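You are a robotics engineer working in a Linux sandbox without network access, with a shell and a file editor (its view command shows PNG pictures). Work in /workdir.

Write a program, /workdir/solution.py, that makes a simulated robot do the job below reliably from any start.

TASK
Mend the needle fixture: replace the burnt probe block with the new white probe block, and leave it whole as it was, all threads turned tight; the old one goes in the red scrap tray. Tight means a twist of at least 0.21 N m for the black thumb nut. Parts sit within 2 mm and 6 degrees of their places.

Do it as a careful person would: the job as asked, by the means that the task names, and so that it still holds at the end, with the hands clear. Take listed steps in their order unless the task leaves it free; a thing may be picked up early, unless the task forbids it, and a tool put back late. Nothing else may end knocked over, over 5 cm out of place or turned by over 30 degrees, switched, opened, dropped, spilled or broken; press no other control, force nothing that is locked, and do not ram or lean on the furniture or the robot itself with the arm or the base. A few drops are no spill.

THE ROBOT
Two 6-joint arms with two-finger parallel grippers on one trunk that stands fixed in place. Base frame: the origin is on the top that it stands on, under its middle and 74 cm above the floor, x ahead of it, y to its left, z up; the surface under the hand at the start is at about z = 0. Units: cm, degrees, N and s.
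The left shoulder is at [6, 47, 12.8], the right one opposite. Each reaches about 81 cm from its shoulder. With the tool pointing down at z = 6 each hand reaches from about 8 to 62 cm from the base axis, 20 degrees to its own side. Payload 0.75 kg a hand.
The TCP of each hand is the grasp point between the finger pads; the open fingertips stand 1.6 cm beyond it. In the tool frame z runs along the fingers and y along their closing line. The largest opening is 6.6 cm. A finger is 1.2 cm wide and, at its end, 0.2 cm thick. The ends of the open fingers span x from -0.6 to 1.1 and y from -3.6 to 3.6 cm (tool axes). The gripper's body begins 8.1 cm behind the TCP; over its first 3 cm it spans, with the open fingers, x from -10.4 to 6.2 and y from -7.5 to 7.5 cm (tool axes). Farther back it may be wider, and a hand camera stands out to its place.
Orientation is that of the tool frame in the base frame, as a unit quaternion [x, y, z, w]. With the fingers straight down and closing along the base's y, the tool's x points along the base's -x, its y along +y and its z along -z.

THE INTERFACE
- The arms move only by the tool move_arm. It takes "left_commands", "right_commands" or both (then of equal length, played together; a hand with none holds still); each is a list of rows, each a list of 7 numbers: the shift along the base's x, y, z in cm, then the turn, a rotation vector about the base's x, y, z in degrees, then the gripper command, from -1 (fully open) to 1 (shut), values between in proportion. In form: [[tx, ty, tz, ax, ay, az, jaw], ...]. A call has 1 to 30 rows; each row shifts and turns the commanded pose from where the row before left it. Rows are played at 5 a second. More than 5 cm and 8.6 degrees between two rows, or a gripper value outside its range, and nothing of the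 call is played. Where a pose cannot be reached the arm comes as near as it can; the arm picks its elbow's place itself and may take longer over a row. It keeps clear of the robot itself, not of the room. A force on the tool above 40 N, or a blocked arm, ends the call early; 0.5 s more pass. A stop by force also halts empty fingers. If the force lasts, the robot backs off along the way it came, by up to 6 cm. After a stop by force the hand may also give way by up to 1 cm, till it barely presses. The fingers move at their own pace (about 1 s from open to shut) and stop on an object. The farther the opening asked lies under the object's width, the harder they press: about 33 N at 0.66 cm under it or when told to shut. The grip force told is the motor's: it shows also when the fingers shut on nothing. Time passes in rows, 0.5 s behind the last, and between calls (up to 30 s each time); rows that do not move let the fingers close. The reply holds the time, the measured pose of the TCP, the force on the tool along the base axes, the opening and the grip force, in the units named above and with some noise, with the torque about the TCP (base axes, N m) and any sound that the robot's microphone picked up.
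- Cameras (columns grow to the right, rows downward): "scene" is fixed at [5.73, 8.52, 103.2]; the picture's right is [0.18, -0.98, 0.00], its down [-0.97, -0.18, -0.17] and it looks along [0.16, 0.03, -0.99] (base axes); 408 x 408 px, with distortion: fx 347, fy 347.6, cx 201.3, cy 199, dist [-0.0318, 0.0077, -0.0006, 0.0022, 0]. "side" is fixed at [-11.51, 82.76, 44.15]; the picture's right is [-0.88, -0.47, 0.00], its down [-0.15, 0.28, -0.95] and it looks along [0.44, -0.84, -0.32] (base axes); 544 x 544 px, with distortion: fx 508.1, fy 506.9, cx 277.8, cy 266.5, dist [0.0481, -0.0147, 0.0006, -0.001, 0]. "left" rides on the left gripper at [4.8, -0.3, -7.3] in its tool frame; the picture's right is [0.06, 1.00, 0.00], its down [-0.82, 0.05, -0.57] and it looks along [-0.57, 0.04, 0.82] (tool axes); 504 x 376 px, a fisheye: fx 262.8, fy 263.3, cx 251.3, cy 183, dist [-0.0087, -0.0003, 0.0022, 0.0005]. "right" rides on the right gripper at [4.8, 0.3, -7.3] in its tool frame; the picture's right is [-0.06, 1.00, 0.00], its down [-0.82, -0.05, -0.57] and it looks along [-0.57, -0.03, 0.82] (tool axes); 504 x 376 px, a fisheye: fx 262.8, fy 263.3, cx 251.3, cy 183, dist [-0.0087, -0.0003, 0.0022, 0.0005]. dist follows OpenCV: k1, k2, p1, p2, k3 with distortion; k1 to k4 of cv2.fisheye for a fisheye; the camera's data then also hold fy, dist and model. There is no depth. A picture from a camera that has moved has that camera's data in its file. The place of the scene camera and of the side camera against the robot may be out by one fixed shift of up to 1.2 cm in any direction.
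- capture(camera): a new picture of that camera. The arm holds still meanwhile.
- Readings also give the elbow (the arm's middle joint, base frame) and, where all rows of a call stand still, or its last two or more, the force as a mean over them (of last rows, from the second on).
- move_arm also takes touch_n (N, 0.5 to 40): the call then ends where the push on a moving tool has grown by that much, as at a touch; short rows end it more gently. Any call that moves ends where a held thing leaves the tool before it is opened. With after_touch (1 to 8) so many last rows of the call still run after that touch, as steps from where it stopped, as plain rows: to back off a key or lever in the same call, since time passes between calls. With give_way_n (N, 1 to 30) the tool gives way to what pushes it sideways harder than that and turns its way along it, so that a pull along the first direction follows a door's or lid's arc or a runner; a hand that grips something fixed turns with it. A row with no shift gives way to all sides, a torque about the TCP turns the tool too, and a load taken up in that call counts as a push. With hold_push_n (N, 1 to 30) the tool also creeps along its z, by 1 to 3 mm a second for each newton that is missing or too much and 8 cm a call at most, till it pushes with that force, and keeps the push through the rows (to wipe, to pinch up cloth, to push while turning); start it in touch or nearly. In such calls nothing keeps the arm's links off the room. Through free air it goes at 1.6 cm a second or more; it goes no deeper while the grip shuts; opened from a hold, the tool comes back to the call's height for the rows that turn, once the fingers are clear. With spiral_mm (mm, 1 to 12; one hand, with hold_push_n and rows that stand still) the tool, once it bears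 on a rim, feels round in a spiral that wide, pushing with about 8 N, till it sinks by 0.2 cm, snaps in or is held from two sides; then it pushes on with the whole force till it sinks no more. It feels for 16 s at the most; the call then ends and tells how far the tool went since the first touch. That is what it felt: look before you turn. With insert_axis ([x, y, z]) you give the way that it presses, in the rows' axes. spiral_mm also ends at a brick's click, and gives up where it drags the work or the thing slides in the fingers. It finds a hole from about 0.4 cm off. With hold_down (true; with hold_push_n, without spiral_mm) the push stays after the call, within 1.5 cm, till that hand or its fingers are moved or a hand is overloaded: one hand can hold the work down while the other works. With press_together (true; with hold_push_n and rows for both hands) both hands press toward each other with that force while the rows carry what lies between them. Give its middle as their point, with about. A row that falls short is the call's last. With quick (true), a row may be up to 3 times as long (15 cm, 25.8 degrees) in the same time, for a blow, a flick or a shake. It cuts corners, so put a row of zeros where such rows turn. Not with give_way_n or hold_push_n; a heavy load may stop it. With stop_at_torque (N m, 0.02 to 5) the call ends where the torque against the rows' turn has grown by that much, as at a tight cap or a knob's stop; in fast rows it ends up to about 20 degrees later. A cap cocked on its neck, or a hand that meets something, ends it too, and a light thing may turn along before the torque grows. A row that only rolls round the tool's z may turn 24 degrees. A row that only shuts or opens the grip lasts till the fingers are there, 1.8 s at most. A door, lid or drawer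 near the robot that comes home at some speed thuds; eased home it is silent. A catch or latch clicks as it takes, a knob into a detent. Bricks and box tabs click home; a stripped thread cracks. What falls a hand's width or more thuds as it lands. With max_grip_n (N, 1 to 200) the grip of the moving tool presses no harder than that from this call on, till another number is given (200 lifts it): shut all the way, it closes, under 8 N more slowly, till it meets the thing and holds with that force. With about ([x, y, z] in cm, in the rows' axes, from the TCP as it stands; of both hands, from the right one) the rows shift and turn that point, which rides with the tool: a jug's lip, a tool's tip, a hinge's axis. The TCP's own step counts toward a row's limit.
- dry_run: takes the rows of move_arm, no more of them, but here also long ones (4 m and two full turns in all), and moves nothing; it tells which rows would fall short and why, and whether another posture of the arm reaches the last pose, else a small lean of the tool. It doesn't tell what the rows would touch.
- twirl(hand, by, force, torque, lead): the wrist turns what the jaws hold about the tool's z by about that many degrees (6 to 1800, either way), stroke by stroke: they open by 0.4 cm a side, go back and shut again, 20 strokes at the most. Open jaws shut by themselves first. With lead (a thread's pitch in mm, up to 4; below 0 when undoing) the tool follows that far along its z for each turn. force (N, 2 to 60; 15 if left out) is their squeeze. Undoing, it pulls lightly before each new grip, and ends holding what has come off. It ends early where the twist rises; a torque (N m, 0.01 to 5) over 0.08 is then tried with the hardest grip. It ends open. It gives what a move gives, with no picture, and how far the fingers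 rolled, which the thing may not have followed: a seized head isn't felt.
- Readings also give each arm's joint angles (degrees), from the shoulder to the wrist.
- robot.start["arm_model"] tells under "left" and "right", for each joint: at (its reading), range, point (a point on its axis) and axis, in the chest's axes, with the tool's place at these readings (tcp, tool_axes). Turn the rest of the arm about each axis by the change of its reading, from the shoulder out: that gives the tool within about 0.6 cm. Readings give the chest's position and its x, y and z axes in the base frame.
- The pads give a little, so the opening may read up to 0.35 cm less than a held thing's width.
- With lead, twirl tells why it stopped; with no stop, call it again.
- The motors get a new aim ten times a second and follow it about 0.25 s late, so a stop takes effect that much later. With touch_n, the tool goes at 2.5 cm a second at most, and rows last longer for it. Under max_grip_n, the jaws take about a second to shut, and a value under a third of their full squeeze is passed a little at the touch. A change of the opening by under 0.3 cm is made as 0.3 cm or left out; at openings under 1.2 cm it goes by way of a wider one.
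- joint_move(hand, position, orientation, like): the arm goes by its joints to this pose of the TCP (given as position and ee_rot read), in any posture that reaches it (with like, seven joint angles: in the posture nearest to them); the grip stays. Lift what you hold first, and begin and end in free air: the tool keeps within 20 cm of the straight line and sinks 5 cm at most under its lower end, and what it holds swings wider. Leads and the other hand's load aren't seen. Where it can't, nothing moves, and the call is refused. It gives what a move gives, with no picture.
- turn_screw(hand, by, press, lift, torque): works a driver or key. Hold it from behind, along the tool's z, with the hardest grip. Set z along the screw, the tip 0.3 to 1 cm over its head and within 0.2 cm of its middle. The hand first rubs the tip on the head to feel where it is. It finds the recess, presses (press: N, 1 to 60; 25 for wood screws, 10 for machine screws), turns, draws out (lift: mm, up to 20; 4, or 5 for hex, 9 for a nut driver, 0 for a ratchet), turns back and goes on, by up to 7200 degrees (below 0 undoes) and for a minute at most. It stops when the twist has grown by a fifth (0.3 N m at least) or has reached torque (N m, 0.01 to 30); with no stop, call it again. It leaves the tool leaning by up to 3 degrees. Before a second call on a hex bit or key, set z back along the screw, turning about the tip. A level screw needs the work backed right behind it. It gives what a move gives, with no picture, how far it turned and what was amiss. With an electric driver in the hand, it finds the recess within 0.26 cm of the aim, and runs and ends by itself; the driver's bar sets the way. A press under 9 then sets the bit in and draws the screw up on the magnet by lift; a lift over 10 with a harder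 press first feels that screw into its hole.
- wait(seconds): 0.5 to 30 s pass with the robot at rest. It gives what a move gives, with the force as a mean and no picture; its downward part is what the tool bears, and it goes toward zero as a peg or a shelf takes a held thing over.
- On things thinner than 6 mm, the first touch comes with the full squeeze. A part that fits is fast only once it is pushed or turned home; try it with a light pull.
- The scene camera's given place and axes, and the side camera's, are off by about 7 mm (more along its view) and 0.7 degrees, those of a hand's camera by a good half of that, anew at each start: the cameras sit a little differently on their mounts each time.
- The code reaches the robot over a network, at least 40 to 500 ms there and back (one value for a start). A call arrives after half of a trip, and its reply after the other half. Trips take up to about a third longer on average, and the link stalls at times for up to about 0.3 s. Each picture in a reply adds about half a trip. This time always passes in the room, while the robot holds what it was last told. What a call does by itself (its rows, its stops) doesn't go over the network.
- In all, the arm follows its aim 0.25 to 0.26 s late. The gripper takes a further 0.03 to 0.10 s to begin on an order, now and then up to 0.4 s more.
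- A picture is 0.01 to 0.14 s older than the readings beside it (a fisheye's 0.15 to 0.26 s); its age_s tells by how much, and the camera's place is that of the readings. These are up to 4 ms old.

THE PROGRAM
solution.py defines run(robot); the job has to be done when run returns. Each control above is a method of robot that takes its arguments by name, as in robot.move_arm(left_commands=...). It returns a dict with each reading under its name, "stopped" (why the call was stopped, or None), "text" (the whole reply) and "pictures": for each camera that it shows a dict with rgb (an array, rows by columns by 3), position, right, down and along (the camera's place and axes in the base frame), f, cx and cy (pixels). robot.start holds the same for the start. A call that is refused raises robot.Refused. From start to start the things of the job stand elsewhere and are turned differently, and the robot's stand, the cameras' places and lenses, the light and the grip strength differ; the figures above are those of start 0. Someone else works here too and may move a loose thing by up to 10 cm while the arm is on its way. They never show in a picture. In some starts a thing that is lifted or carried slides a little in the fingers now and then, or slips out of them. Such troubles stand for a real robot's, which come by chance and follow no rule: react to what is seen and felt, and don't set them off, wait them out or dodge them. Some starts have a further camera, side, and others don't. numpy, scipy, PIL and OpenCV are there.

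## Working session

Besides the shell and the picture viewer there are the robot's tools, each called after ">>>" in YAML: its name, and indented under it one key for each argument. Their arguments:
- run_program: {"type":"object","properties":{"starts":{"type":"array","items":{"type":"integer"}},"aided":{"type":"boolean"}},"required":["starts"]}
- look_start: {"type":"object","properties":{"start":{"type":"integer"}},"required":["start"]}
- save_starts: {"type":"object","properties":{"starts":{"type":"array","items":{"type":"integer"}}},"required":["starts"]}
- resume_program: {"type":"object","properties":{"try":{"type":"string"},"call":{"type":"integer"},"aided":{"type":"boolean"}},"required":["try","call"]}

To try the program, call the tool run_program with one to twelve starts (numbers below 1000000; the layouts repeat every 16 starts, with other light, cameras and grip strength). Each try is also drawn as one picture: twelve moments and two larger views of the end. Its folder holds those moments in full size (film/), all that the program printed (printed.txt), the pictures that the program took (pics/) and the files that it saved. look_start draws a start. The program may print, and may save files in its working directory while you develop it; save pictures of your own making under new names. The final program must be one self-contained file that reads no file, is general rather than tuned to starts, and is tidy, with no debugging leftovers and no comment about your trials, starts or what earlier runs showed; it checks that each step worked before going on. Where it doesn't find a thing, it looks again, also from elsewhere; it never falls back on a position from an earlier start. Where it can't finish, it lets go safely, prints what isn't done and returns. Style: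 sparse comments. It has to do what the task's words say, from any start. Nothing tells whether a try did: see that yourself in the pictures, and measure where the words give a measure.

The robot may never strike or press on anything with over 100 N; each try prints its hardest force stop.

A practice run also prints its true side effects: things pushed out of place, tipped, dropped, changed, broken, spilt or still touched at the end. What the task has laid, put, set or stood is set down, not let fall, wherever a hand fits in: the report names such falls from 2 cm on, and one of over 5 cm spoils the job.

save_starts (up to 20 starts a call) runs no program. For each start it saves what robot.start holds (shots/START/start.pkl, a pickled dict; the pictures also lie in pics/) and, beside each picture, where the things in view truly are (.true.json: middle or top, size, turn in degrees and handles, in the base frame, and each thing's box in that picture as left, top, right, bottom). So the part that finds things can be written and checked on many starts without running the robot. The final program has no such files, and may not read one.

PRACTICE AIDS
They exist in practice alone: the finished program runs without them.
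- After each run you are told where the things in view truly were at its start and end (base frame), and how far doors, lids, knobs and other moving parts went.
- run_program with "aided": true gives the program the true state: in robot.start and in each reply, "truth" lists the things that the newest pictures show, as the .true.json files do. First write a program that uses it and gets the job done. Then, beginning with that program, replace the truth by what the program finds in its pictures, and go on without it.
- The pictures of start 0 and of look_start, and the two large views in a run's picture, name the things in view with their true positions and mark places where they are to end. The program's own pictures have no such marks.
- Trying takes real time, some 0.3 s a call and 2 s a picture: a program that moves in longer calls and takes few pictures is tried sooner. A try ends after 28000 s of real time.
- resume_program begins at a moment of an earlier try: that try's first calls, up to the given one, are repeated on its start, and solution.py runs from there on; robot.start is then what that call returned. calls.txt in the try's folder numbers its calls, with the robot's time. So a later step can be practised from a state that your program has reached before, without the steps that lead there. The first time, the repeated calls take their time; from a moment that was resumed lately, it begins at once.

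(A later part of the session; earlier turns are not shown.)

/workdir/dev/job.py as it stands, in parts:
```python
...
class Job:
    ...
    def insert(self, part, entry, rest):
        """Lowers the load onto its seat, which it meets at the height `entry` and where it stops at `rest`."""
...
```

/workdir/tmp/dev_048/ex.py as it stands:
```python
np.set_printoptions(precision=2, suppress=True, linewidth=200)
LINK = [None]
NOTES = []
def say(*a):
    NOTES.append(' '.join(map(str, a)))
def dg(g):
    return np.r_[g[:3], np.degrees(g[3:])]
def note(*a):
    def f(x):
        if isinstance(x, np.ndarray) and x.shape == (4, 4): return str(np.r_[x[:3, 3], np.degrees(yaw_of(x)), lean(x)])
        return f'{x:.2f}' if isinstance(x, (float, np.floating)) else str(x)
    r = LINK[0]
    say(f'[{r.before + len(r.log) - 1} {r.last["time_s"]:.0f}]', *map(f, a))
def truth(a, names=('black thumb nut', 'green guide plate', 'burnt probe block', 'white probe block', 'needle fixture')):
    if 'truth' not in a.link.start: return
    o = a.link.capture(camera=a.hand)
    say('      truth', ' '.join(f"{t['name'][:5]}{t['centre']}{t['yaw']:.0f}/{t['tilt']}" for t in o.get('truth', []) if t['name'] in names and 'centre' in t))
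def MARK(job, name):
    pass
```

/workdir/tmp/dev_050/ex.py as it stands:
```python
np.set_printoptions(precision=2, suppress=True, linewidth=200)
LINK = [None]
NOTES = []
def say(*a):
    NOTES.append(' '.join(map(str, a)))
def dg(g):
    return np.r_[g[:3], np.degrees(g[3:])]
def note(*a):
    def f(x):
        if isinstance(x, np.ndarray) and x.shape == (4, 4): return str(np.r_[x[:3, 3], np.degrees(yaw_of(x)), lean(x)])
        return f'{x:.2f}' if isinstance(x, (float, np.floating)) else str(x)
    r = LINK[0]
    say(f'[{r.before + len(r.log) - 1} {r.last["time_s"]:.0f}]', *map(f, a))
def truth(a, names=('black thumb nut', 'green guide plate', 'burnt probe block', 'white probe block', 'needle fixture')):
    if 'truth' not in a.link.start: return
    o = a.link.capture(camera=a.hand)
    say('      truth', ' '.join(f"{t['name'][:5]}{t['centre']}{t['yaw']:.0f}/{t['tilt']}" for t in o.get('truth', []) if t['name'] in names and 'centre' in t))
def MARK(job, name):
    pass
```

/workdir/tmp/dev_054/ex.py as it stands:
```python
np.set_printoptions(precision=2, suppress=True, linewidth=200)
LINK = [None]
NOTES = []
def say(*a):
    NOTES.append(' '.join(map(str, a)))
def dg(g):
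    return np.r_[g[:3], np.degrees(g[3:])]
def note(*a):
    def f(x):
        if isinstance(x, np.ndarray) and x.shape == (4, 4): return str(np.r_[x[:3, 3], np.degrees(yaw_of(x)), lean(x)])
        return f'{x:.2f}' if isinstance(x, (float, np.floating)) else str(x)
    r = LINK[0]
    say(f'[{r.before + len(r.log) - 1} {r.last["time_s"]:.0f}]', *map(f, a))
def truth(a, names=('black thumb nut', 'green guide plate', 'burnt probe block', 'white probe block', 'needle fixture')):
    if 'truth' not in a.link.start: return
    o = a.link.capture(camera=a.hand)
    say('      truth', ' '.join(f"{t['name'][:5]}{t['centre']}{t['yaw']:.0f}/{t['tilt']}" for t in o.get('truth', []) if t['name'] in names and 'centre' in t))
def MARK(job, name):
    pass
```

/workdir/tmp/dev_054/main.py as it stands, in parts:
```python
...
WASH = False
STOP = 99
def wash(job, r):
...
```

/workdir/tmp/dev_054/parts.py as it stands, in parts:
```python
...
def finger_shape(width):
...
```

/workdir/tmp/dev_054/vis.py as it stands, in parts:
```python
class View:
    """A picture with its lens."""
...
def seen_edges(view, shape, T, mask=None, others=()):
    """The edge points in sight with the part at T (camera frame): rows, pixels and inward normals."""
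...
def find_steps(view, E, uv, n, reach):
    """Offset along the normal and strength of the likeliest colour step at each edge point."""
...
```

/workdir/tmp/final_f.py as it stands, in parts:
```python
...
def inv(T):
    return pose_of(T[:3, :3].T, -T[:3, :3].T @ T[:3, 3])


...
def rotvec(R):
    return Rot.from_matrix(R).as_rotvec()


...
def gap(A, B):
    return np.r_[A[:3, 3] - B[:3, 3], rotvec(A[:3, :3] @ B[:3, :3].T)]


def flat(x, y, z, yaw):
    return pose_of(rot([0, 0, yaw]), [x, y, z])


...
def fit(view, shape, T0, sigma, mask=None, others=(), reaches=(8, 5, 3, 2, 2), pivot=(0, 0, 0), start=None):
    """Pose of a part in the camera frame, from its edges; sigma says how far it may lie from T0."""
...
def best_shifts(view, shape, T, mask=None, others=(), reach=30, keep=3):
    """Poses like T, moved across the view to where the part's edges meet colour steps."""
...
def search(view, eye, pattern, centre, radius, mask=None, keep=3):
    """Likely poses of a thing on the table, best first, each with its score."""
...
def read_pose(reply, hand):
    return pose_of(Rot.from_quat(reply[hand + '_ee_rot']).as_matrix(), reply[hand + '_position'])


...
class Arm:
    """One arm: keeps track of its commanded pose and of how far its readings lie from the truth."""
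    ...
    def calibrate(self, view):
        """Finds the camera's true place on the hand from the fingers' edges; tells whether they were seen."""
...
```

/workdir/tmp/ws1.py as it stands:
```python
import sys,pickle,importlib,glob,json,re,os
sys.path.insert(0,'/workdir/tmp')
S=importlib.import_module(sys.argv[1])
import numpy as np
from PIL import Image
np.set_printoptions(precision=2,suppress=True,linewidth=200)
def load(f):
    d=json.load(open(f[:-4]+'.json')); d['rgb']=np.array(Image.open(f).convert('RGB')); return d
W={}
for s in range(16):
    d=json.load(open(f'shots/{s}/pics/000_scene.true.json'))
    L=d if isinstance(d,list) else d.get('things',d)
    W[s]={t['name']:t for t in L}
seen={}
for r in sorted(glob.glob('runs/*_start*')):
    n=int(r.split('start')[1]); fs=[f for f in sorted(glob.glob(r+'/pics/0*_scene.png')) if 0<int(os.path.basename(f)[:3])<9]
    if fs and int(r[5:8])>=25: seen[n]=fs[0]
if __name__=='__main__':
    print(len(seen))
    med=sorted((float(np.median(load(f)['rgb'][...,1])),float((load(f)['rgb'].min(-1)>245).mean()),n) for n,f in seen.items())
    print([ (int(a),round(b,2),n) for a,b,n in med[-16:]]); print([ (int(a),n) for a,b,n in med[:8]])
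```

```bash
cd /workdir; sed -n 121,235p dev/arm.py; ls runs/055_start283/pics/*.png | xargs -n1 basename | tr '\n' ' ' | sed 's/.png//g'; ./mk.sh; sed -i 's/^STOP = 99/STOP = 4/' solution.py
```

```text
        """Plays rows of shift, turn and jaw; tells whether a rising twist ended them."""
        rows = [[float(x) for x in row] for row in rows]
        for i in range(0, len(rows), 30):
            reply = self.link.move_arm(**{self.hand + '_commands': rows[i:i + 30]}, **options)
            if reply['stopped']:
                self.aim, self.way = self.joints, np.zeros(6)
                if 'torque grew' not in reply['stopped']:
                    raise Snag(reply['stopped'])
                return True
            if 'out of reach' in reply['text']:
                self.aim, self.way = self.joints + self.lead, np.zeros(6)
                self.least_bend += np.radians(3)
                raise Snag(f'the {self.hand} arm fell short')
        return False

    def line(self, goal, step):
        """Poses from here to the goal, turning the way round that the wrist allows."""
        here = self.pose
        now = self.sense * (self.joints[5] + self.bias[5])
        spin = self.roll(goal) - now + self.bearing(goal[:3, 3]) - self.bearing(here[:3, 3])
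        spin += wrap(heading(goal) - heading(here) - spin)
        tilt = rotvec(goal[:3, :3] @ (rot([0, 0, spin]) @ here[:3, :3]).T)
        shift = goal[:3, 3] - here[:3, 3]
        n = max(2, int(np.ceil(max(np.linalg.norm(shift) / step, np.degrees(abs(spin) + np.linalg.norm(tilt)) / 7.5))))
        return [pose_of(rot(tilt * s) @ rot([0, 0, spin * s]) @ here[:3, :3], here[:3, 3] + shift * s)
                for s in np.arange(1, n + 1) / n]

    def follow(self, path, free=True, width=None):
        start = self.joints
        q, aim, way, rows = start, self.aim, self.way, [] if width is None else [self.set_jaw(width)]
        for k, T in enumerate(path):
            ahead = self.chain.solve(self.within_reach(T), q + self.bias) - self.bias
            way = np.where(np.abs(ahead - q) * len(path) > FINE, np.sign(ahead - q), way)
            q = ahead
            new = q + self.lead + (way if k else (way + self.way) / 2) * self.slack
            new += max(self.least_bend - new[2], 0) * DRAW_IN
            new = np.clip(new, *(self.chain.range.T + [[0.03], [-0.03]]))
            d = gap(self.chain.forward(new), self.chain.forward(aim))
            d[3:] = np.degrees(d[3:])
            m = int(max(np.linalg.norm(d[:3]) / 4.9, np.linalg.norm(d[3:]) / 8.5)) + 1
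            rows += [[*(d / m), self.jaw]] * m
            aim = new
        self.send(rows + [[0] * 6 + [self.jaw]])
        self.aim, self.way = aim, way
        if self.held and not self.grips(self.held):
            raise Snag(f'the {self.held.name} has slipped out of the fingers')
        if free:
            self.adapt(np.abs(self.joints - start)[1:3].sum())

    def adapt(self, travel):
        """Kalman update, joint by joint, of the command's steady lead and of the friction's slack."""
        self.doubt += np.diag([np.radians(0.12) ** 2 + (0.012 * travel) ** 2, np.radians(0.015) ** 2])
        H = np.c_[np.ones(6), self.way]
        PH = np.einsum('jab,jb->ja', self.doubt, H)
        K = PH / ((H * PH).sum(1) + np.radians(0.18) ** 2)[:, None]
        miss = self.aim - self.joints - self.lead - self.way * self.slack
        self.lead, self.slack = self.lead + K[:, 0] * miss, np.clip(self.slack + K[:, 1] * miss, 0.4 * SLACK, 2 * SLACK)
        self.doubt -= K[:, :, None] * PH[:, None]

    def move(self, goal, step=2.5, free=True, width=None):
        self.follow(self.line(goal, step), free, width)

    def settle(self, goal, off=0.08, rise=0.2, turn=0.8, tries=5):
        for _ in range(tries):
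            e = gap(goal, self.pose)
            if np.hypot(*e[:2]) < off and abs(e[2]) < rise and np.degrees(np.linalg.norm(e[3:])) < turn:
                break
            self.move(goal, 1.2)
            if self.force[2] > 12 and self.pose[2, 3] > goal[2, 3] + 0.3:
                self.barred.append(goal)
                raise Snag('the hand has come down on something')

    def draw_up(self, start, by, pull):
        """Rises from a pose in short steps; comes back where it takes more than this pull, and tells if it got up."""
        for rise in np.linspace(0, by, int(by / 0.91) + 2)[1:]:
            self.move(raised(start, rise), 0.45)
            note('lift', dg(gap(self.pose, start)), self.force)
            if self.force[2] < -pull:
                self.move(start, 0.45, False)
                return False
        return True

    def set_jaw(self, width):
        self.jaw = float(np.clip(1 - 2 * width / OPENING, -1, 1))
        return [0] * 6 + [self.jaw]

    def relax(self):
        """Takes the strain against friction off the shoulder and the elbow."""
        aim = self.aim.copy()
        aim[1:3] -= self.way[1:3] * self.slack[1:3]
        d = gap(self.chain.forward(aim), self.chain.forward(self.aim))
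        self.aim, self.way = aim, self.way * [1, 0, 0, 1, 1, 1]
        self.send([[*d[:3], *np.degrees(d[3:]), self.jaw]])

    def grip(self, width, **options):
        self.send([self.set_jaw(width)] * 2, **options)

    def stroke(self, to, width=None, step=23, **options):
        """Sets the fingers, then turns the last joint alone to an angle, anticlockwise from above."""
        angle = (to - self.wrist) * self.sense
        n = max(1, int(np.ceil(abs(angle) / step)))
        rows = [] if width is None else [self.set_jaw(width)]
        rows += [[0, 0, 0, *(self.chain.jacobian(self.aim)[1][3:, 5] * angle / n), self.jaw]] * n
        stopped = self.send(rows, **options)
        if not stopped:
            self.aim[5] += np.radians(angle)
        return stopped

    def calibrate(self, view):
        """Finds the camera's true place on the hand from the fingers' edges; tells whether they were seen."""
        T0, shape = inv(self.given_mount), finger_shape(self.width)
        sigma = np.r_[[0.35] * 3, [np.radians(0.25)] * 3]
        starts = [best_shifts(view, shape, T0 @ flat(0, 0, dz, 0), reach=24, keep=1)[0] for dz in (-0.5, 0, 0.5)]
        fits = [fit(view, shape, T0, sigma, pivot=self.given_mount[:3, 3], start=s) for s in starts]
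        f = max(fits, key=lambda f: f.count)
000_left 000_right 000_scene 000_side 002_left 006_scene 009_right 011_right 015_left 018_left 020_scene 022_right 026_right 029_right 031_right 035_right 037_right 049_right 055_left 057_left 058_left 064_left 066_left 067_left 074_left 076_left 077_left 083_left 085_left 086_left 093_left 095_left 096_left 106_left 116_left 123_left 130_left 137_left 145_left 152_left 159_left 163_left 171_left 175_left 177_left 178_left 183_left 185_left 186_left 192_left 194_left 195_left 200_left 203_left 204_left 209_left 211_left 212_left 221_left 228_left 235_left 241_left 248_left 254_left 262_left 269_left 272_left 274_left 276_left 279_left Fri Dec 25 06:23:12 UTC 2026
```

>>> run_program:
  starts: [283]
  aided: true

```text
start 283: the program ran to its end; ended at 24 s after 25 calls; force stops 0; side effects: none; picture: runs/056_start283/film.png
truly, at the start (base frame, cm): needle fixture middle [33.7, 22.3, 3.5], turned -120.0 degrees; blue probe block middle [35.9, 26.8, 3.9], turned -120.0 degrees; white probe block middle [23.5, -8.8, 2.1], turned -4.0 degrees; yellow probe block middle [30.9, 18.2, 3.9], turned -120.0 degrees; green guide plate middle [33.4, 22.5, 4.3], turned -120.0 degrees; black thumb nut middle [37.9, 30.1, 6.4], turned -120.0 degrees; black thumb nut middle [29.0, 14.9, 6.4], turned -120.0 degrees; burnt probe block middle [33.4, 22.5, 3.9], turned -120.0 degrees; red scrap tray top [31.3, 1.0, 0.4], turned -10.0 degrees; red scrap tray middle [31.3, 1.0, 1.4], turned -10.0 degrees; needle bin middle [63.5, 57.0, 3.0], turned -90.0 degrees; fixture leaflet middle [59.5, 3.6, 13.3], turned -84.0 degrees
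truly, at the end (base frame, cm): needle fixture middle [33.7, 22.3, 3.5], turned -120.0 degrees; blue probe block middle [35.9, 26.8, 3.9], turned -120.0 degrees; white probe block middle [23.5, -8.8, 2.1], turned -4.0 degrees; yellow probe block middle [30.9, 18.2, 3.9], turned -120.0 degrees; green guide plate middle [33.4, 22.5, 4.3], turned -120.0 degrees; black thumb nut middle [37.9, 30.1, 6.4], turned -120.0 degrees; black thumb nut middle [29.0, 14.9, 6.4], turned -120.0 degrees; burnt probe block middle [33.4, 22.5, 3.9], turned -120.0 degrees; red scrap tray top [31.3, 1.0, 0.4], turned -10.0 degrees; needle bin middle [63.5, 57.0, 3.0], turned -90.0 degrees
the left camera does not show the fingers
the left camera does not show the fingers
the left camera does not show the fingers
the left camera does not show the fingers
the left camera does not show the fingers
the left camera does not show the fingers
NOT DONE find the fixture and the tray
```

```bash
cd /workdir; grep calibrate runs/056_start283/notes.txt; grep -h calibrate runs/0[345]*/notes.txt | python3 -c "
import sys,re,numpy as np
a=[re.search(r'calibrate (\d+) ([\d.]+)',l) for l in sys.stdin]; s=np.array([float(m[2]) for m in a if m]); print(len(s),np.histogram(s,[0,.5,.6,.7,.75,.8,.85,.9,1.01])[0])"; grep -n "def finger_shape" -B12 -A30 dev/parts.py dev/vis.py | cut -d- -f3-; cat > tmp/ca1.py <<'E'
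import sys; sys.argv=['','final_f']
exec(open('tmp/ws1.py').read().split("W={}")[0])
import cv2
R='runs/055_start283/pics/'
v0=S.View(load(R+'000_left.png'))
st=pickle.load(open('shots/3/start.pkl','rb'))
class L: start=st; last=st
job=S.Job(L); arm=job.arms[0]
ims=[]
for n in ('000_left','002_left'):
    v=S.View(load(R+n+'.png'))
    print(arm.calibrate(v), S.gap(arm.mount,arm.given_mount)*[1,1,1,57,57,57], v.f, v.c)
    im=cv2.resize((255*(v.rgb[...,::-1]/255)**.7).astype(np.uint8),None,fx=2,fy=2,interpolation=cv2.INTER_CUBIC)
    E,uv,n=S.seen_edges(v,S.finger_shape(arm.width),S.inv(arm.mount),None,()); off,stg=S.find_steps(v,E,uv,n,2)
    for p,o,s in zip(uv,off,stg): cv2.circle(im,tuple(((p+.5)*2).astype(int)),2,(0,255,0) if abs(o)<1 and s>3 else (0,0,255),-1)
    ims.append(im)
cv2.imwrite('tmp/a.png',np.vstack(ims))
E
python3 tmp/ca1.py
```

```text
[0 0] calibrate 133 0.69
[2 3] calibrate 133 0.69
[4 5] calibrate 133 0.69
[6 7] calibrate 135 0.70
[8 9] calibrate 133 0.69
[10 10] calibrate 133 0.69
[12 12] calibrate 133 0.69
[14 14] calibrate 127 0.65
[16 16] calibrate 133 0.69
[18 17] calibrate 135 0.70
[20 19] calibrate 133 0.69
[22 20] calibrate 129 0.66
260 [  0   0  10   3   0   0   2 245]
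# the ends of three edges of a finger, in the tool frame with the jaws shut
FINGER = np.array([[0.598, -0.007, 1.662], [-0.305, -0.006, 1.614], [-0.162, 0.011, 1.510],
                   [-2.433, 0.643, -4.751], [0.879, 0.247, 1.585], [1.778, 2.191, -2.902]])
STUD_X, STUD_TOP = 8.8, 7.0
BASE_TOP, POCKET_FLOOR = 3.0, 1.8
PLATE_HEIGHT, BLOCK_HEIGHT, NUT_HEIGHT, NUT_RADIUS, BORE = 2.6, 2.7, 1.5, 1.46, 0.425
NUT_SEAT = BASE_TOP + PLATE_HEIGHT
# the strip of the plate between its windows and its edge
RAIL_Y, RAIL_WIDTH = 1.85, 1.6


dev/parts.py:12:def finger_shape(width):
    s = Shape()
    for k in (-1, 1):
        W = (FINGER + [0, width / 2, 0]) * [1, k, 1]
        s.line(W[0], W[1], k * Y, np.zeros(3), DARK, pitch=0.08, trim=0.12)
        s.line(W[2], W[3], k * Y, np.zeros(3), DARK, pitch=0.15)
        s.line(W[4], W[5], -X, np.zeros(3), DARK, pitch=0.12)
    return s


def finger_mask(view, T, width):
    mask = np.zeros(view.rgb.shape[:2], np.uint8)
    root = [[-3.3, 0.9, -7], [-1, 8, -7], [2.5, 9, -5], [2.3, 2.4, -3.4]]
    outline = np.vstack([FINGER[[0, 1, 3]], root, FINGER[[5, 4]]])
    for k in (-1, 1):
        pts = (outline + [0, width / 2, 0]) * [1, k, 1]
        P = np.vstack([np.linspace(a, b, 12) for a, b in zip(pts, np.roll(pts, -1, 0))])
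        cv2.fillPoly(mask, [np.round(view.project(apply(T, P))).astype(np.int32)], 1)
    return cv2.dilate(mask, np.ones((7, 7), np.uint8))


def add_plate(s, z, bores=(-1, 1)):
    top, under = z + PLATE_HEIGHT, z + 1.7
    s.frame(0, 0, top, 10, 2.7, GREEN, crease=ANY)
    s.uprights(0, 0, z, top, 10, 2.7, GREEN)
    for x in (-5, 0, 5):
        s.frame(x, 0, top, 1.54, 0.99, LIGHT, hole=True)
    for k in bores:
        s.ring(k * STUD_X, 0, top, BORE, DARK, count=16)
    for k in (-1, 1):
        s.line([k * 10, -2.7, z], [k * 10, 2.7, z], Z, k * X, GREEN)
True [ 0.14 -0.19 -1.08 -0.09 -0.04 -0.09] [262.8 263.3] [251.3 183. ]
True [ 0.14 -0.19 -1.08 -0.1  -0.04 -0.09] [262.8 263.3] [251.3 183. ]
```

View /workdir/tmp/a.png

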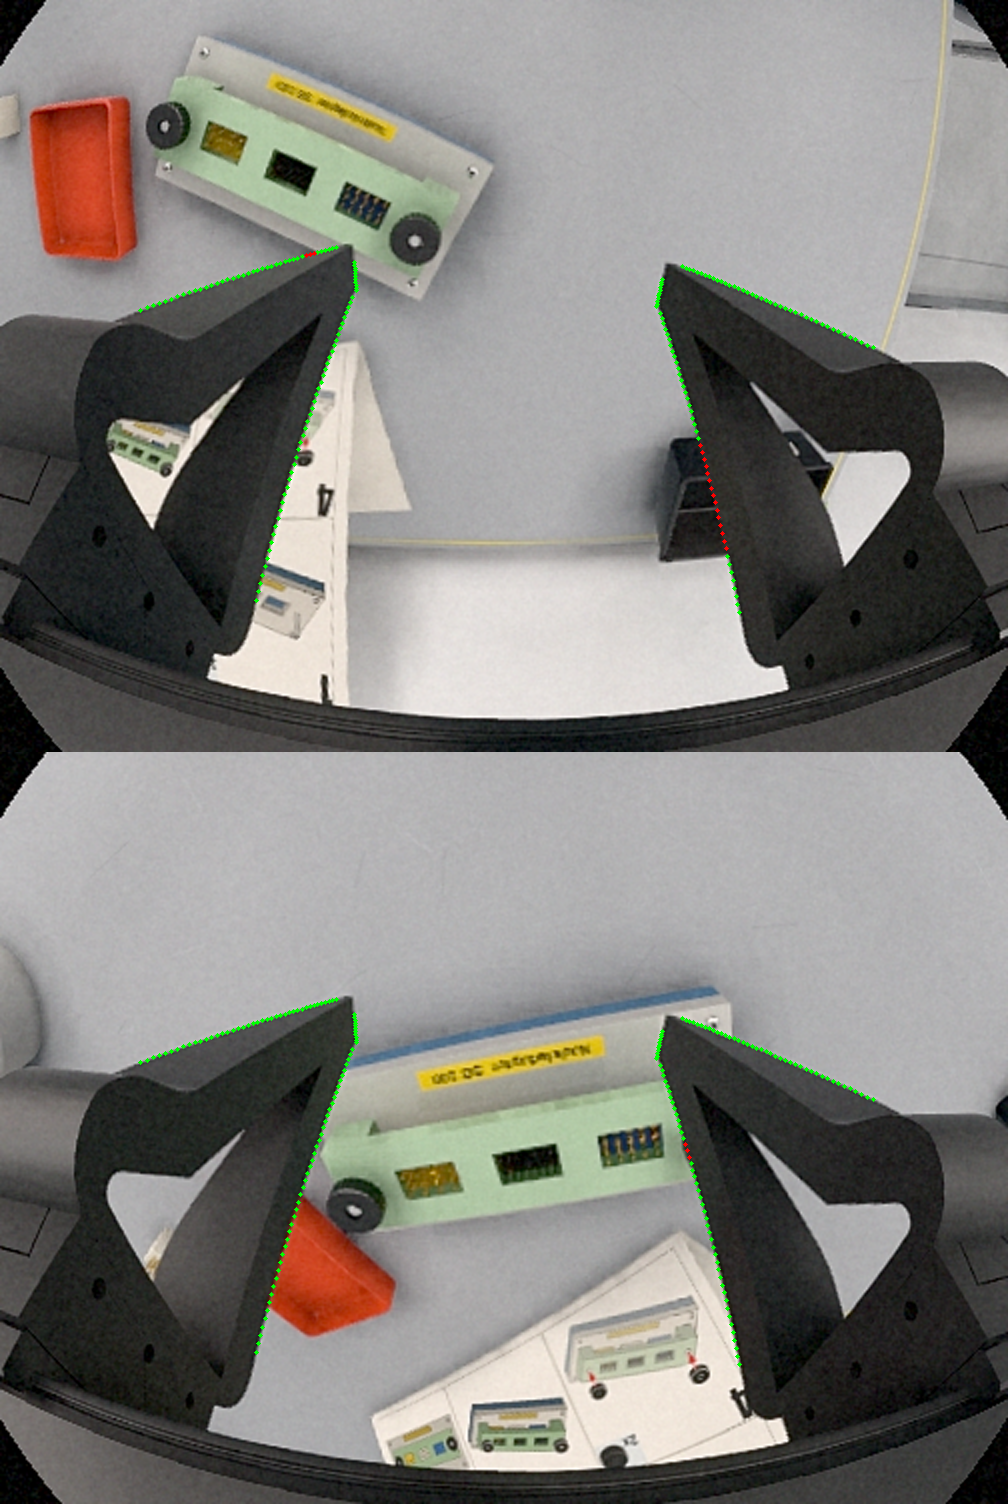

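```bash
cd /workdir; cat > tmp/ca2.py <<'E'
import sys,pickle,importlib,glob,time
sys.path.insert(0,'/workdir/tmp')
S=importlib.import_module(sys.argv[1])
import numpy as np
np.set_printoptions(precision=2,suppress=True,linewidth=200)
L=pickle.load(open('runs/056_start283/log.pkl','rb'))
st=L[0][2]
class K: start=st; last=st
arm=S.Arm(K,'left'); v=S.View(st['pictures']['left'])
t=time.time(); print(arm.calibrate(v),time.time()-t, S.gap(arm.mount,arm.given_mount)*[1,1,1,57,57,57], arm.given_mount[:3,3],arm.width)
T0, shape = S.inv(arm.given_mount), S.finger_shape(arm.width)
sigma = np.r_[[0.35] * 3, [np.radians(0.25)] * 3]
for reach in (24,40):
  for dz in (-1.5,-1,-.5,0,.5,1,1.5):
    for s in S.best_shifts(v, shape, T0 @ S.flat(0, 0, dz, 0), reach=reach, keep=2):
        f=S.fit(v, shape, T0, sigma, pivot=arm.given_mount[:3, 3], start=s)
        print(reach,dz,f.count,round(f.share,2),S.gap(S.inv(f.pose),arm.given_mount)*[1,1,1,57,57,57])
E
python3 tmp/ca2.py final_f
```

```text
False 0.17473626136779785 [-0.06 -0.2   0.36 -0.12  0.01 -0.11] [ 4.4  -0.22 -6.69] 6.6
24 -1.5 65 0.34 [ 0.26 -0.05  0.7  -0.08  0.02  0.03]
24 -1.5 132 0.68 [-0.06 -0.2   0.36 -0.12  0.01 -0.11]
24 -1 132 0.68 [-0.06 -0.2   0.36 -0.12  0.01 -0.11]
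24 -1 82 0.42 [ 0.36 -0.43  0.47 -0.11  0.01  0.08]
24 -0.5 133 0.69 [-0.06 -0.2   0.36 -0.12  0.01 -0.11]
24 -0.5 98 0.51 [ 0.01 -0.55 -0.18 -0.06 -0.09  0.01]
24 0 115 0.59 [ 0.22 -0.44 -0.3  -0.14  0.05  0.1 ]
24 0 121 0.62 [ 0.04 -0.09  0.06 -0.11  0.02  0.22]
24 0.5 117 0.6 [ 0.17 -0.45 -0.61 -0.13 -0.03  0.07]
24 0.5 121 0.62 [ 0.23  0.06 -0.76 -0.19  0.06  0.09]
24 1 141 0.73 [ 0.35 -0.39 -0.92  0.11 -0.11 -0.49]
24 1 121 0.62 [ 0.23  0.06 -0.76 -0.19  0.06  0.09]
24 1.5 141 0.73 [ 0.36 -0.39 -0.95  0.1  -0.1  -0.49]
24 1.5 139 0.72 [-0.06 -0.2   0.36 -0.11  0.01 -0.11]
40 -1.5 93 0.48 [-0.11 -0.61  0.11 -0.1  -0.04  0.13]
40 -1.5 94 0.48 [ 0.1  -0.52  0.16 -0.09  0.    0.08]
40 -1 132 0.68 [-0.06 -0.2   0.36 -0.12  0.01 -0.11]
40 -1 91 0.47 [-0.11 -0.61  0.12 -0.09 -0.06  0.1 ]
40 -0.5 133 0.69 [-0.06 -0.2   0.36 -0.12  0.01 -0.11]
40 -0.5 98 0.51 [ 0.01 -0.55 -0.18 -0.06 -0.09  0.01]
40 0 115 0.59 [ 0.22 -0.44 -0.3  -0.14  0.05  0.1 ]
40 0 121 0.62 [ 0.04 -0.09  0.06 -0.11  0.02  0.22]
40 0.5 117 0.6 [ 0.17 -0.45 -0.61 -0.13 -0.03  0.07]
40 0.5 121 0.62 [ 0.23  0.06 -0.76 -0.19  0.06  0.09]
40 1 141 0.73 [ 0.35 -0.39 -0.92  0.11 -0.11 -0.49]
40 1 121 0.62 [ 0.23  0.06 -0.76 -0.19  0.06  0.09]
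40 1.5 141 0.73 [ 0.36 -0.39 -0.95  0.1  -0.1  -0.49]
40 1.5 139 0.72 [-0.06 -0.2   0.36 -0.11  0.01 -0.11]
```

```bash
cd /workdir; cat >> tmp/ca2.py <<'E'
print('----')
s3=pickle.load(open('shots/3/start.pkl','rb'))
class K3: start=s3; last=s3
a3=S.Arm(K3,'left'); a3.calibrate(v)
print(a3.given_mount.round(3)); print(arm.given_mount.round(3)); print(a3.mount.round(3)); print(S.gap(a3.mount,arm.given_mount)*[1,1,1,57,57,57], a3.width, arm.width, v.f, v.c, v.k)
f=S.fit(v, shape, T0, sigma, pivot=arm.given_mount[:3, 3], start=S.inv(a3.mount)); print(f.count,f.share,S.gap(S.inv(f.pose),arm.given_mount)*[1,1,1,57,57,57])
for h in ('left','right'):
  print(h)
  for k in range(0,10):
    s=pickle.load(open(f'shots/{k}/start.pkl','rb'))
    class K3: start=s; last=s
    a=S.Arm(K3,h); a.calibrate(S.View(s['pictures'][h]))
    print(k,a.given_mount[:3,3],S.rotvec(a.given_mount[:3,:3]@a3.given_mount[:3,:3].T)*57,S.gap(a.mount,a.given_mount)*[1,1,1,57,57,57])
E
python3 tmp/ca2.py final_f | sed -n '/----/,$p'
```

```text
----
[[ 0.06 -0.82 -0.57  4.83]
 [ 1.    0.05  0.04 -0.27]
 [-0.   -0.57  0.82 -7.25]
 [ 0.    0.    0.    1.  ]]
[[ 0.06 -0.82 -0.57  4.4 ]
 [ 1.    0.05  0.03 -0.22]
 [ 0.   -0.57  0.82 -6.69]
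 [ 0.    0.    0.    1.  ]]
[[ 0.06 -0.82 -0.57  4.97]
 [ 1.    0.05  0.04 -0.46]
 [-0.   -0.57  0.82 -8.34]
 [ 0.    0.    0.    1.  ]]
[ 0.57 -0.24 -1.65 -0.3   0.08 -0.09] 6.6 6.6 [262.8 263.3] [251.3 183. ] [-0.01 -0.    0.    0.    0.    0.    0.    0.    0.  ]
176 0.9072164948453608 [ 0.57 -0.23 -1.64 -0.23  0.04 -0.06]
left
0 [ 4.83 -0.29 -7.21] [ 0.05 -0.03 -0.11] [-0.19  0.14  0.38 -0.12  0.18  0.08]
1 [ 4.7  -0.3  -7.22] [ 0.07 -0.03  0.01] [ 0.16  0.07 -0.14 -0.31 -0.05 -0.27]
2 [ 4.84 -0.27 -7.23] [ 0.14 -0.06 -0.11] [ 0.04  0.27 -0.09 -0.33  0.01  0.21]
3 [ 4.83 -0.27 -7.25] [0. 0. 0.] [-0.49  0.12  0.2  -0.14 -0.17 -0.53]
4 [ 4.81 -0.23 -7.23] [ 0.09 -0.13  0.06] [-0.07 -0.04  0.26  0.02 -0.03 -0.31]
5 [ 4.76 -0.35 -7.24] [ 0.15 -0.09 -0.04] [-0.48 -0.24  0.33  0.05 -0.16 -0.24]
6 [ 4.77 -0.27 -7.26] [ 0.23 -0.08 -0.08] [ 0.03 -0.19 -0.29  0.17 -0.3  -0.12]
7 [ 4.7  -0.26 -7.25] [0.02 0.   0.07] [ 0.36  0.2   0.09  0.19 -0.3  -0.35]
8 [ 4.78 -0.36 -7.21] [ 0.33 -0.1   0.11] [-0.3   0.24  0.36  0.14 -0.1  -0.09]
9 [ 4.74 -0.28 -7.23] [ 0.21 -0.05 -0.05] [-0.16 -0.13  0.37 -0.03  0.02 -0.2 ]
right
0 [ 4.76  0.2  -7.28] [ 0.11 -0.01  6.8 ] [-0.33  0.45 -0.08  0.03  0.03 -0.47]
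1 [ 4.81  0.37 -7.3 ] [ 0.11 -0.08  6.87] [-0.01  0.07 -0.47  0.19 -0.17 -0.02]
2 [ 4.77  0.2  -7.29] [ 0.27 -0.1   6.75] [ 0.27  0.3  -0.64  0.01 -0.01  0.17]
3 [ 4.78  0.23 -7.29] [0.13 0.05 6.88] [ 0.05 -0.35  0.36  0.15 -0.18 -0.36]
4 [ 4.86  0.27 -7.3 ] [ 0.23 -0.11  6.89] [ 0.33  0.26 -0.63 -0.13 -0.09 -0.1 ]
5 [ 4.66  0.31 -7.28] [ 0.16 -0.04  6.74] [ 0.42  0.19 -0.16  0.24 -0.05 -0.07]
6 [ 4.82  0.24 -7.31] [ 0.28 -0.13  6.8 ] [-0.27  0.2   0.27 -0.03 -0.15  0.46]
7 [ 4.82  0.33 -7.31] [ 0.02 -0.18  6.92] [ 0.04  0.3  -0.53  0.19 -0.05 -0.35]
8 [ 4.71  0.32 -7.31] [ 0.33 -0.12  6.96] [ 0.27  0.16  0.19 -0.05 -0.13  0.15]
9 [ 4.82  0.36 -7.28] [ 0.2  -0.16  6.82] [ 0.25 -0.38 -0.23  0.17 -0.09  0.09]
```

```bash
cd /workdir; cat > tmp/ca3.py <<'E'
import sys,pickle,importlib,glob,time,os
sys.path.insert(0,'/workdir/tmp')
S=importlib.import_module(sys.argv[1])
import numpy as np
np.set_printoptions(precision=2,suppress=True,linewidth=200)
L=pickle.load(open('runs/056_start283/log.pkl','rb'))
last=None
for n,k,o in L[:8]:
    if 'left_position' in o: last=o
    if 'left' in o.get('pictures',{}): print(n,(S.inv(S.read_pose(last,'left'))@S.View(o['pictures']['left']).given)[:3,3])
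starts={}
if os.path.exists('tmp/starts.pkl'): starts=pickle.load(open('tmp/starts.pkl','rb'))
for f in sorted(glob.glob('shots/*/start.pkl')):
    n=int(f.split('/')[1])
    if n not in starts: starts[n]=pickle.load(open(f,'rb'))
for f in sorted(glob.glob('runs/*/log.pkl')):
    n=int(f.split('start')[1].split('/')[0])
    if n in starts: continue
    try: o=pickle.load(open(f,'rb'))[0][2]
    except Exception as e: continue
    if o.get('time_s',1)<0.5 and 'left' in o.get('pictures',{}): starts[n]=o
for s in starts.values(): s['pictures']={h:s['pictures'][h] for h in ('left','right')}
pickle.dump(starts,open('tmp/starts.pkl','wb'))
rows=[]
for n,s in starts.items():
    for h in ('left','right'):
        class K: start=s; last=s
        a=S.Arm(K,h); ok=a.calibrate(S.View(s['pictures'][h]))
        rows.append([n,h=='left',ok,*a.given_mount[:3,3],*a.mount[:3,3]])
R=np.array(rows,float); print(len(R)); 
R[:,4]*=np.where(R[:,1],-1,1); R[:,7]*=np.where(R[:,1],-1,1)
print(np.percentile(R[:,3:],[0,1,5,50,95,99,100],axis=0)); print(R[R[:,2]==0]); d=np.linalg.norm(R[:,3:6]-[4.78,.28,-7.26],axis=1); print(R[np.argsort(-d)[:6]])
E
python3 tmp/ca3.py final_f
```

```text
start [ 4.4  -0.22 -6.69]
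capture [ 4.48 -0.21 -6.68]
capture [ 4.47 -0.22 -6.65]
capture [ 4.43 -0.24 -6.7 ]
capture [ 4.43 -0.24 -6.7 ]
408
[[ 4.4   0.19 -7.34  3.81 -0.35 -8.29]
 [ 4.66  0.2  -7.32  4.07 -0.19 -8.12]
 [ 4.7   0.22 -7.31  4.26 -0.09 -7.92]
 [ 4.78  0.28 -7.26  4.76  0.3  -7.24]
 [ 4.84  0.35 -7.2   5.31  0.71 -6.58]
 [ 4.86  0.37 -7.12  5.52  0.83 -6.33]
 [ 4.91  0.39 -6.69  5.73  1.03 -6.1 ]]
[[283.     1.     0.     4.4    0.22  -6.69   4.34   0.42  -6.32]]
[[283.     1.     0.     4.4    0.22  -6.69   4.34   0.42  -6.32]
 [123.     1.     1.     4.5    0.22  -6.88   5.23   0.37  -8.07]
 [130.     1.     1.     4.62   0.32  -7.03   5.12   1.03  -8.2 ]
 [111.     0.     1.     4.57   0.33  -7.09   5.29   0.49  -8.12]
 [189.     1.     1.     4.67   0.22  -7.11   5.65   0.27  -7.81]
 [ 82.     1.     1.     4.91   0.25  -7.2    4.35   0.38  -7.48]]
```

```bash
cd /workdir && ls dev tmp | head -120 && wc -l dev/*.py && cat final.py mk.sh
```

```text
dev:
an1.py
arm.py
base.py
dbg.py
dims2.py
e1.py
e10.py
e2.py
e3.py
e4.py
e5.py
e6.py
e7.py
e8.py
e9.py
ex.py
find.py
fing.pkl
fing.py
fing2.py
fixba.py
head.py
job.py
kin.py
main.py
off.py
old
parts.py
replay.py
rp.py
sub.py
t.py
tail.py
vis.py

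tmp:
S15.pkl
a.png
ag.py
b.png
bb.py
ca1.py
ca2.py
ca3.py
col.py
dev_023
dev_026
dev_031
dev_037
dev_044
dev_048
dev_050
dev_054
ed.py
ed1.py
ed2.py
ed3.py
ed4.py
final_a.py
final_b.py
final_c.py
final_c_check.py
final_d.py
final_e.py
final_f.py
fr.pkl
fx.py
fx_022_start60.pkl
fx_022_start61.pkl
fx_022_start62.pkl
fx_022_start63.pkl
fx_022_start64.pkl
fx_022_start67.pkl
fx_022_start68.pkl
fx_022_start71.pkl
h1.py
h2.py
h3.py
held.pkl
held1.py
held2.py
held3.py
ins.py
keep.py
l.py
leaf.png
lean.py
mont.py
mv.py
obs.pkl
pf.py
pf2.py
pull.py
reach.py
right0.png
s1.py
s2.py
scan.py
scenes0.png
scenes1.png
scenes2.png
scenes3.png
side.png
side0.png
sl.py
sl2.py
st.py
starts.pkl
sum.py
sym.png
t1.py
t2.py
tp.py
tr1.py
tr2.py
tr3.py
tv.py
v1.py
v2.py
    17 dev/an1.py
   268 dev/arm.py
    32 dev/base.py
    57 dev/dbg.py
    27 dev/dims2.py
    29 dev/e1.py
    61 dev/e10.py
    58 dev/e2.py
    41 dev/e3.py
    28 dev/e4.py
    48 dev/e5.py
    24 dev/e6.py
    31 dev/e7.py
    28 dev/e8.py
    64 dev/e9.py
    19 dev/ex.py
   129 dev/find.py
    25 dev/fing.py
    71 dev/fing2.py
    44 dev/fixba.py
    12 dev/head.py
   999 dev/job.py
   110 dev/kin.py
   187 dev/main.py
    11 dev/off.py
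   105 dev/parts.py
    31 dev/replay.py
    26 dev/rp.py
    10 dev/sub.py
    21 dev/t.py
    24 dev/tail.py
   234 dev/vis.py
  2871 total
import re
parts=[open(f'/workdir/dev/{f}.py').read().strip('\n') for f in ('head','kin','vis','parts','find','arm','job','tail')]
s='\n\n\n'.join(parts)+'\n'
s=re.sub(r'^ +(note|truth)\(.*\n','',s,flags=re.M)
open('/workdir/solution.py','w').write(s)
compile(s,'solution.py','exec')
assert not re.search(r'\b(note|say|dg|MARK|truth)\(',s.replace('the truth',''))
for i,l in enumerate(s.split('\n'),1):
    if len(l)>120: print(i,len(l),l)
print(len(s.split('\n')),'lines')
#!/bin/bash
cd /workdir; (echo "import cv2"; cat dev/base.py dev/kin.py dev/vis.py dev/parts.py dev/find.py dev/arm.py dev/job.py dev/ex.py dev/main.py) > solution.py
[ -n "$1" ] && sed -i "s|^RESUME = None|RESUME = '$1'|" solution.py
python3 -c "import solution" ; date
```

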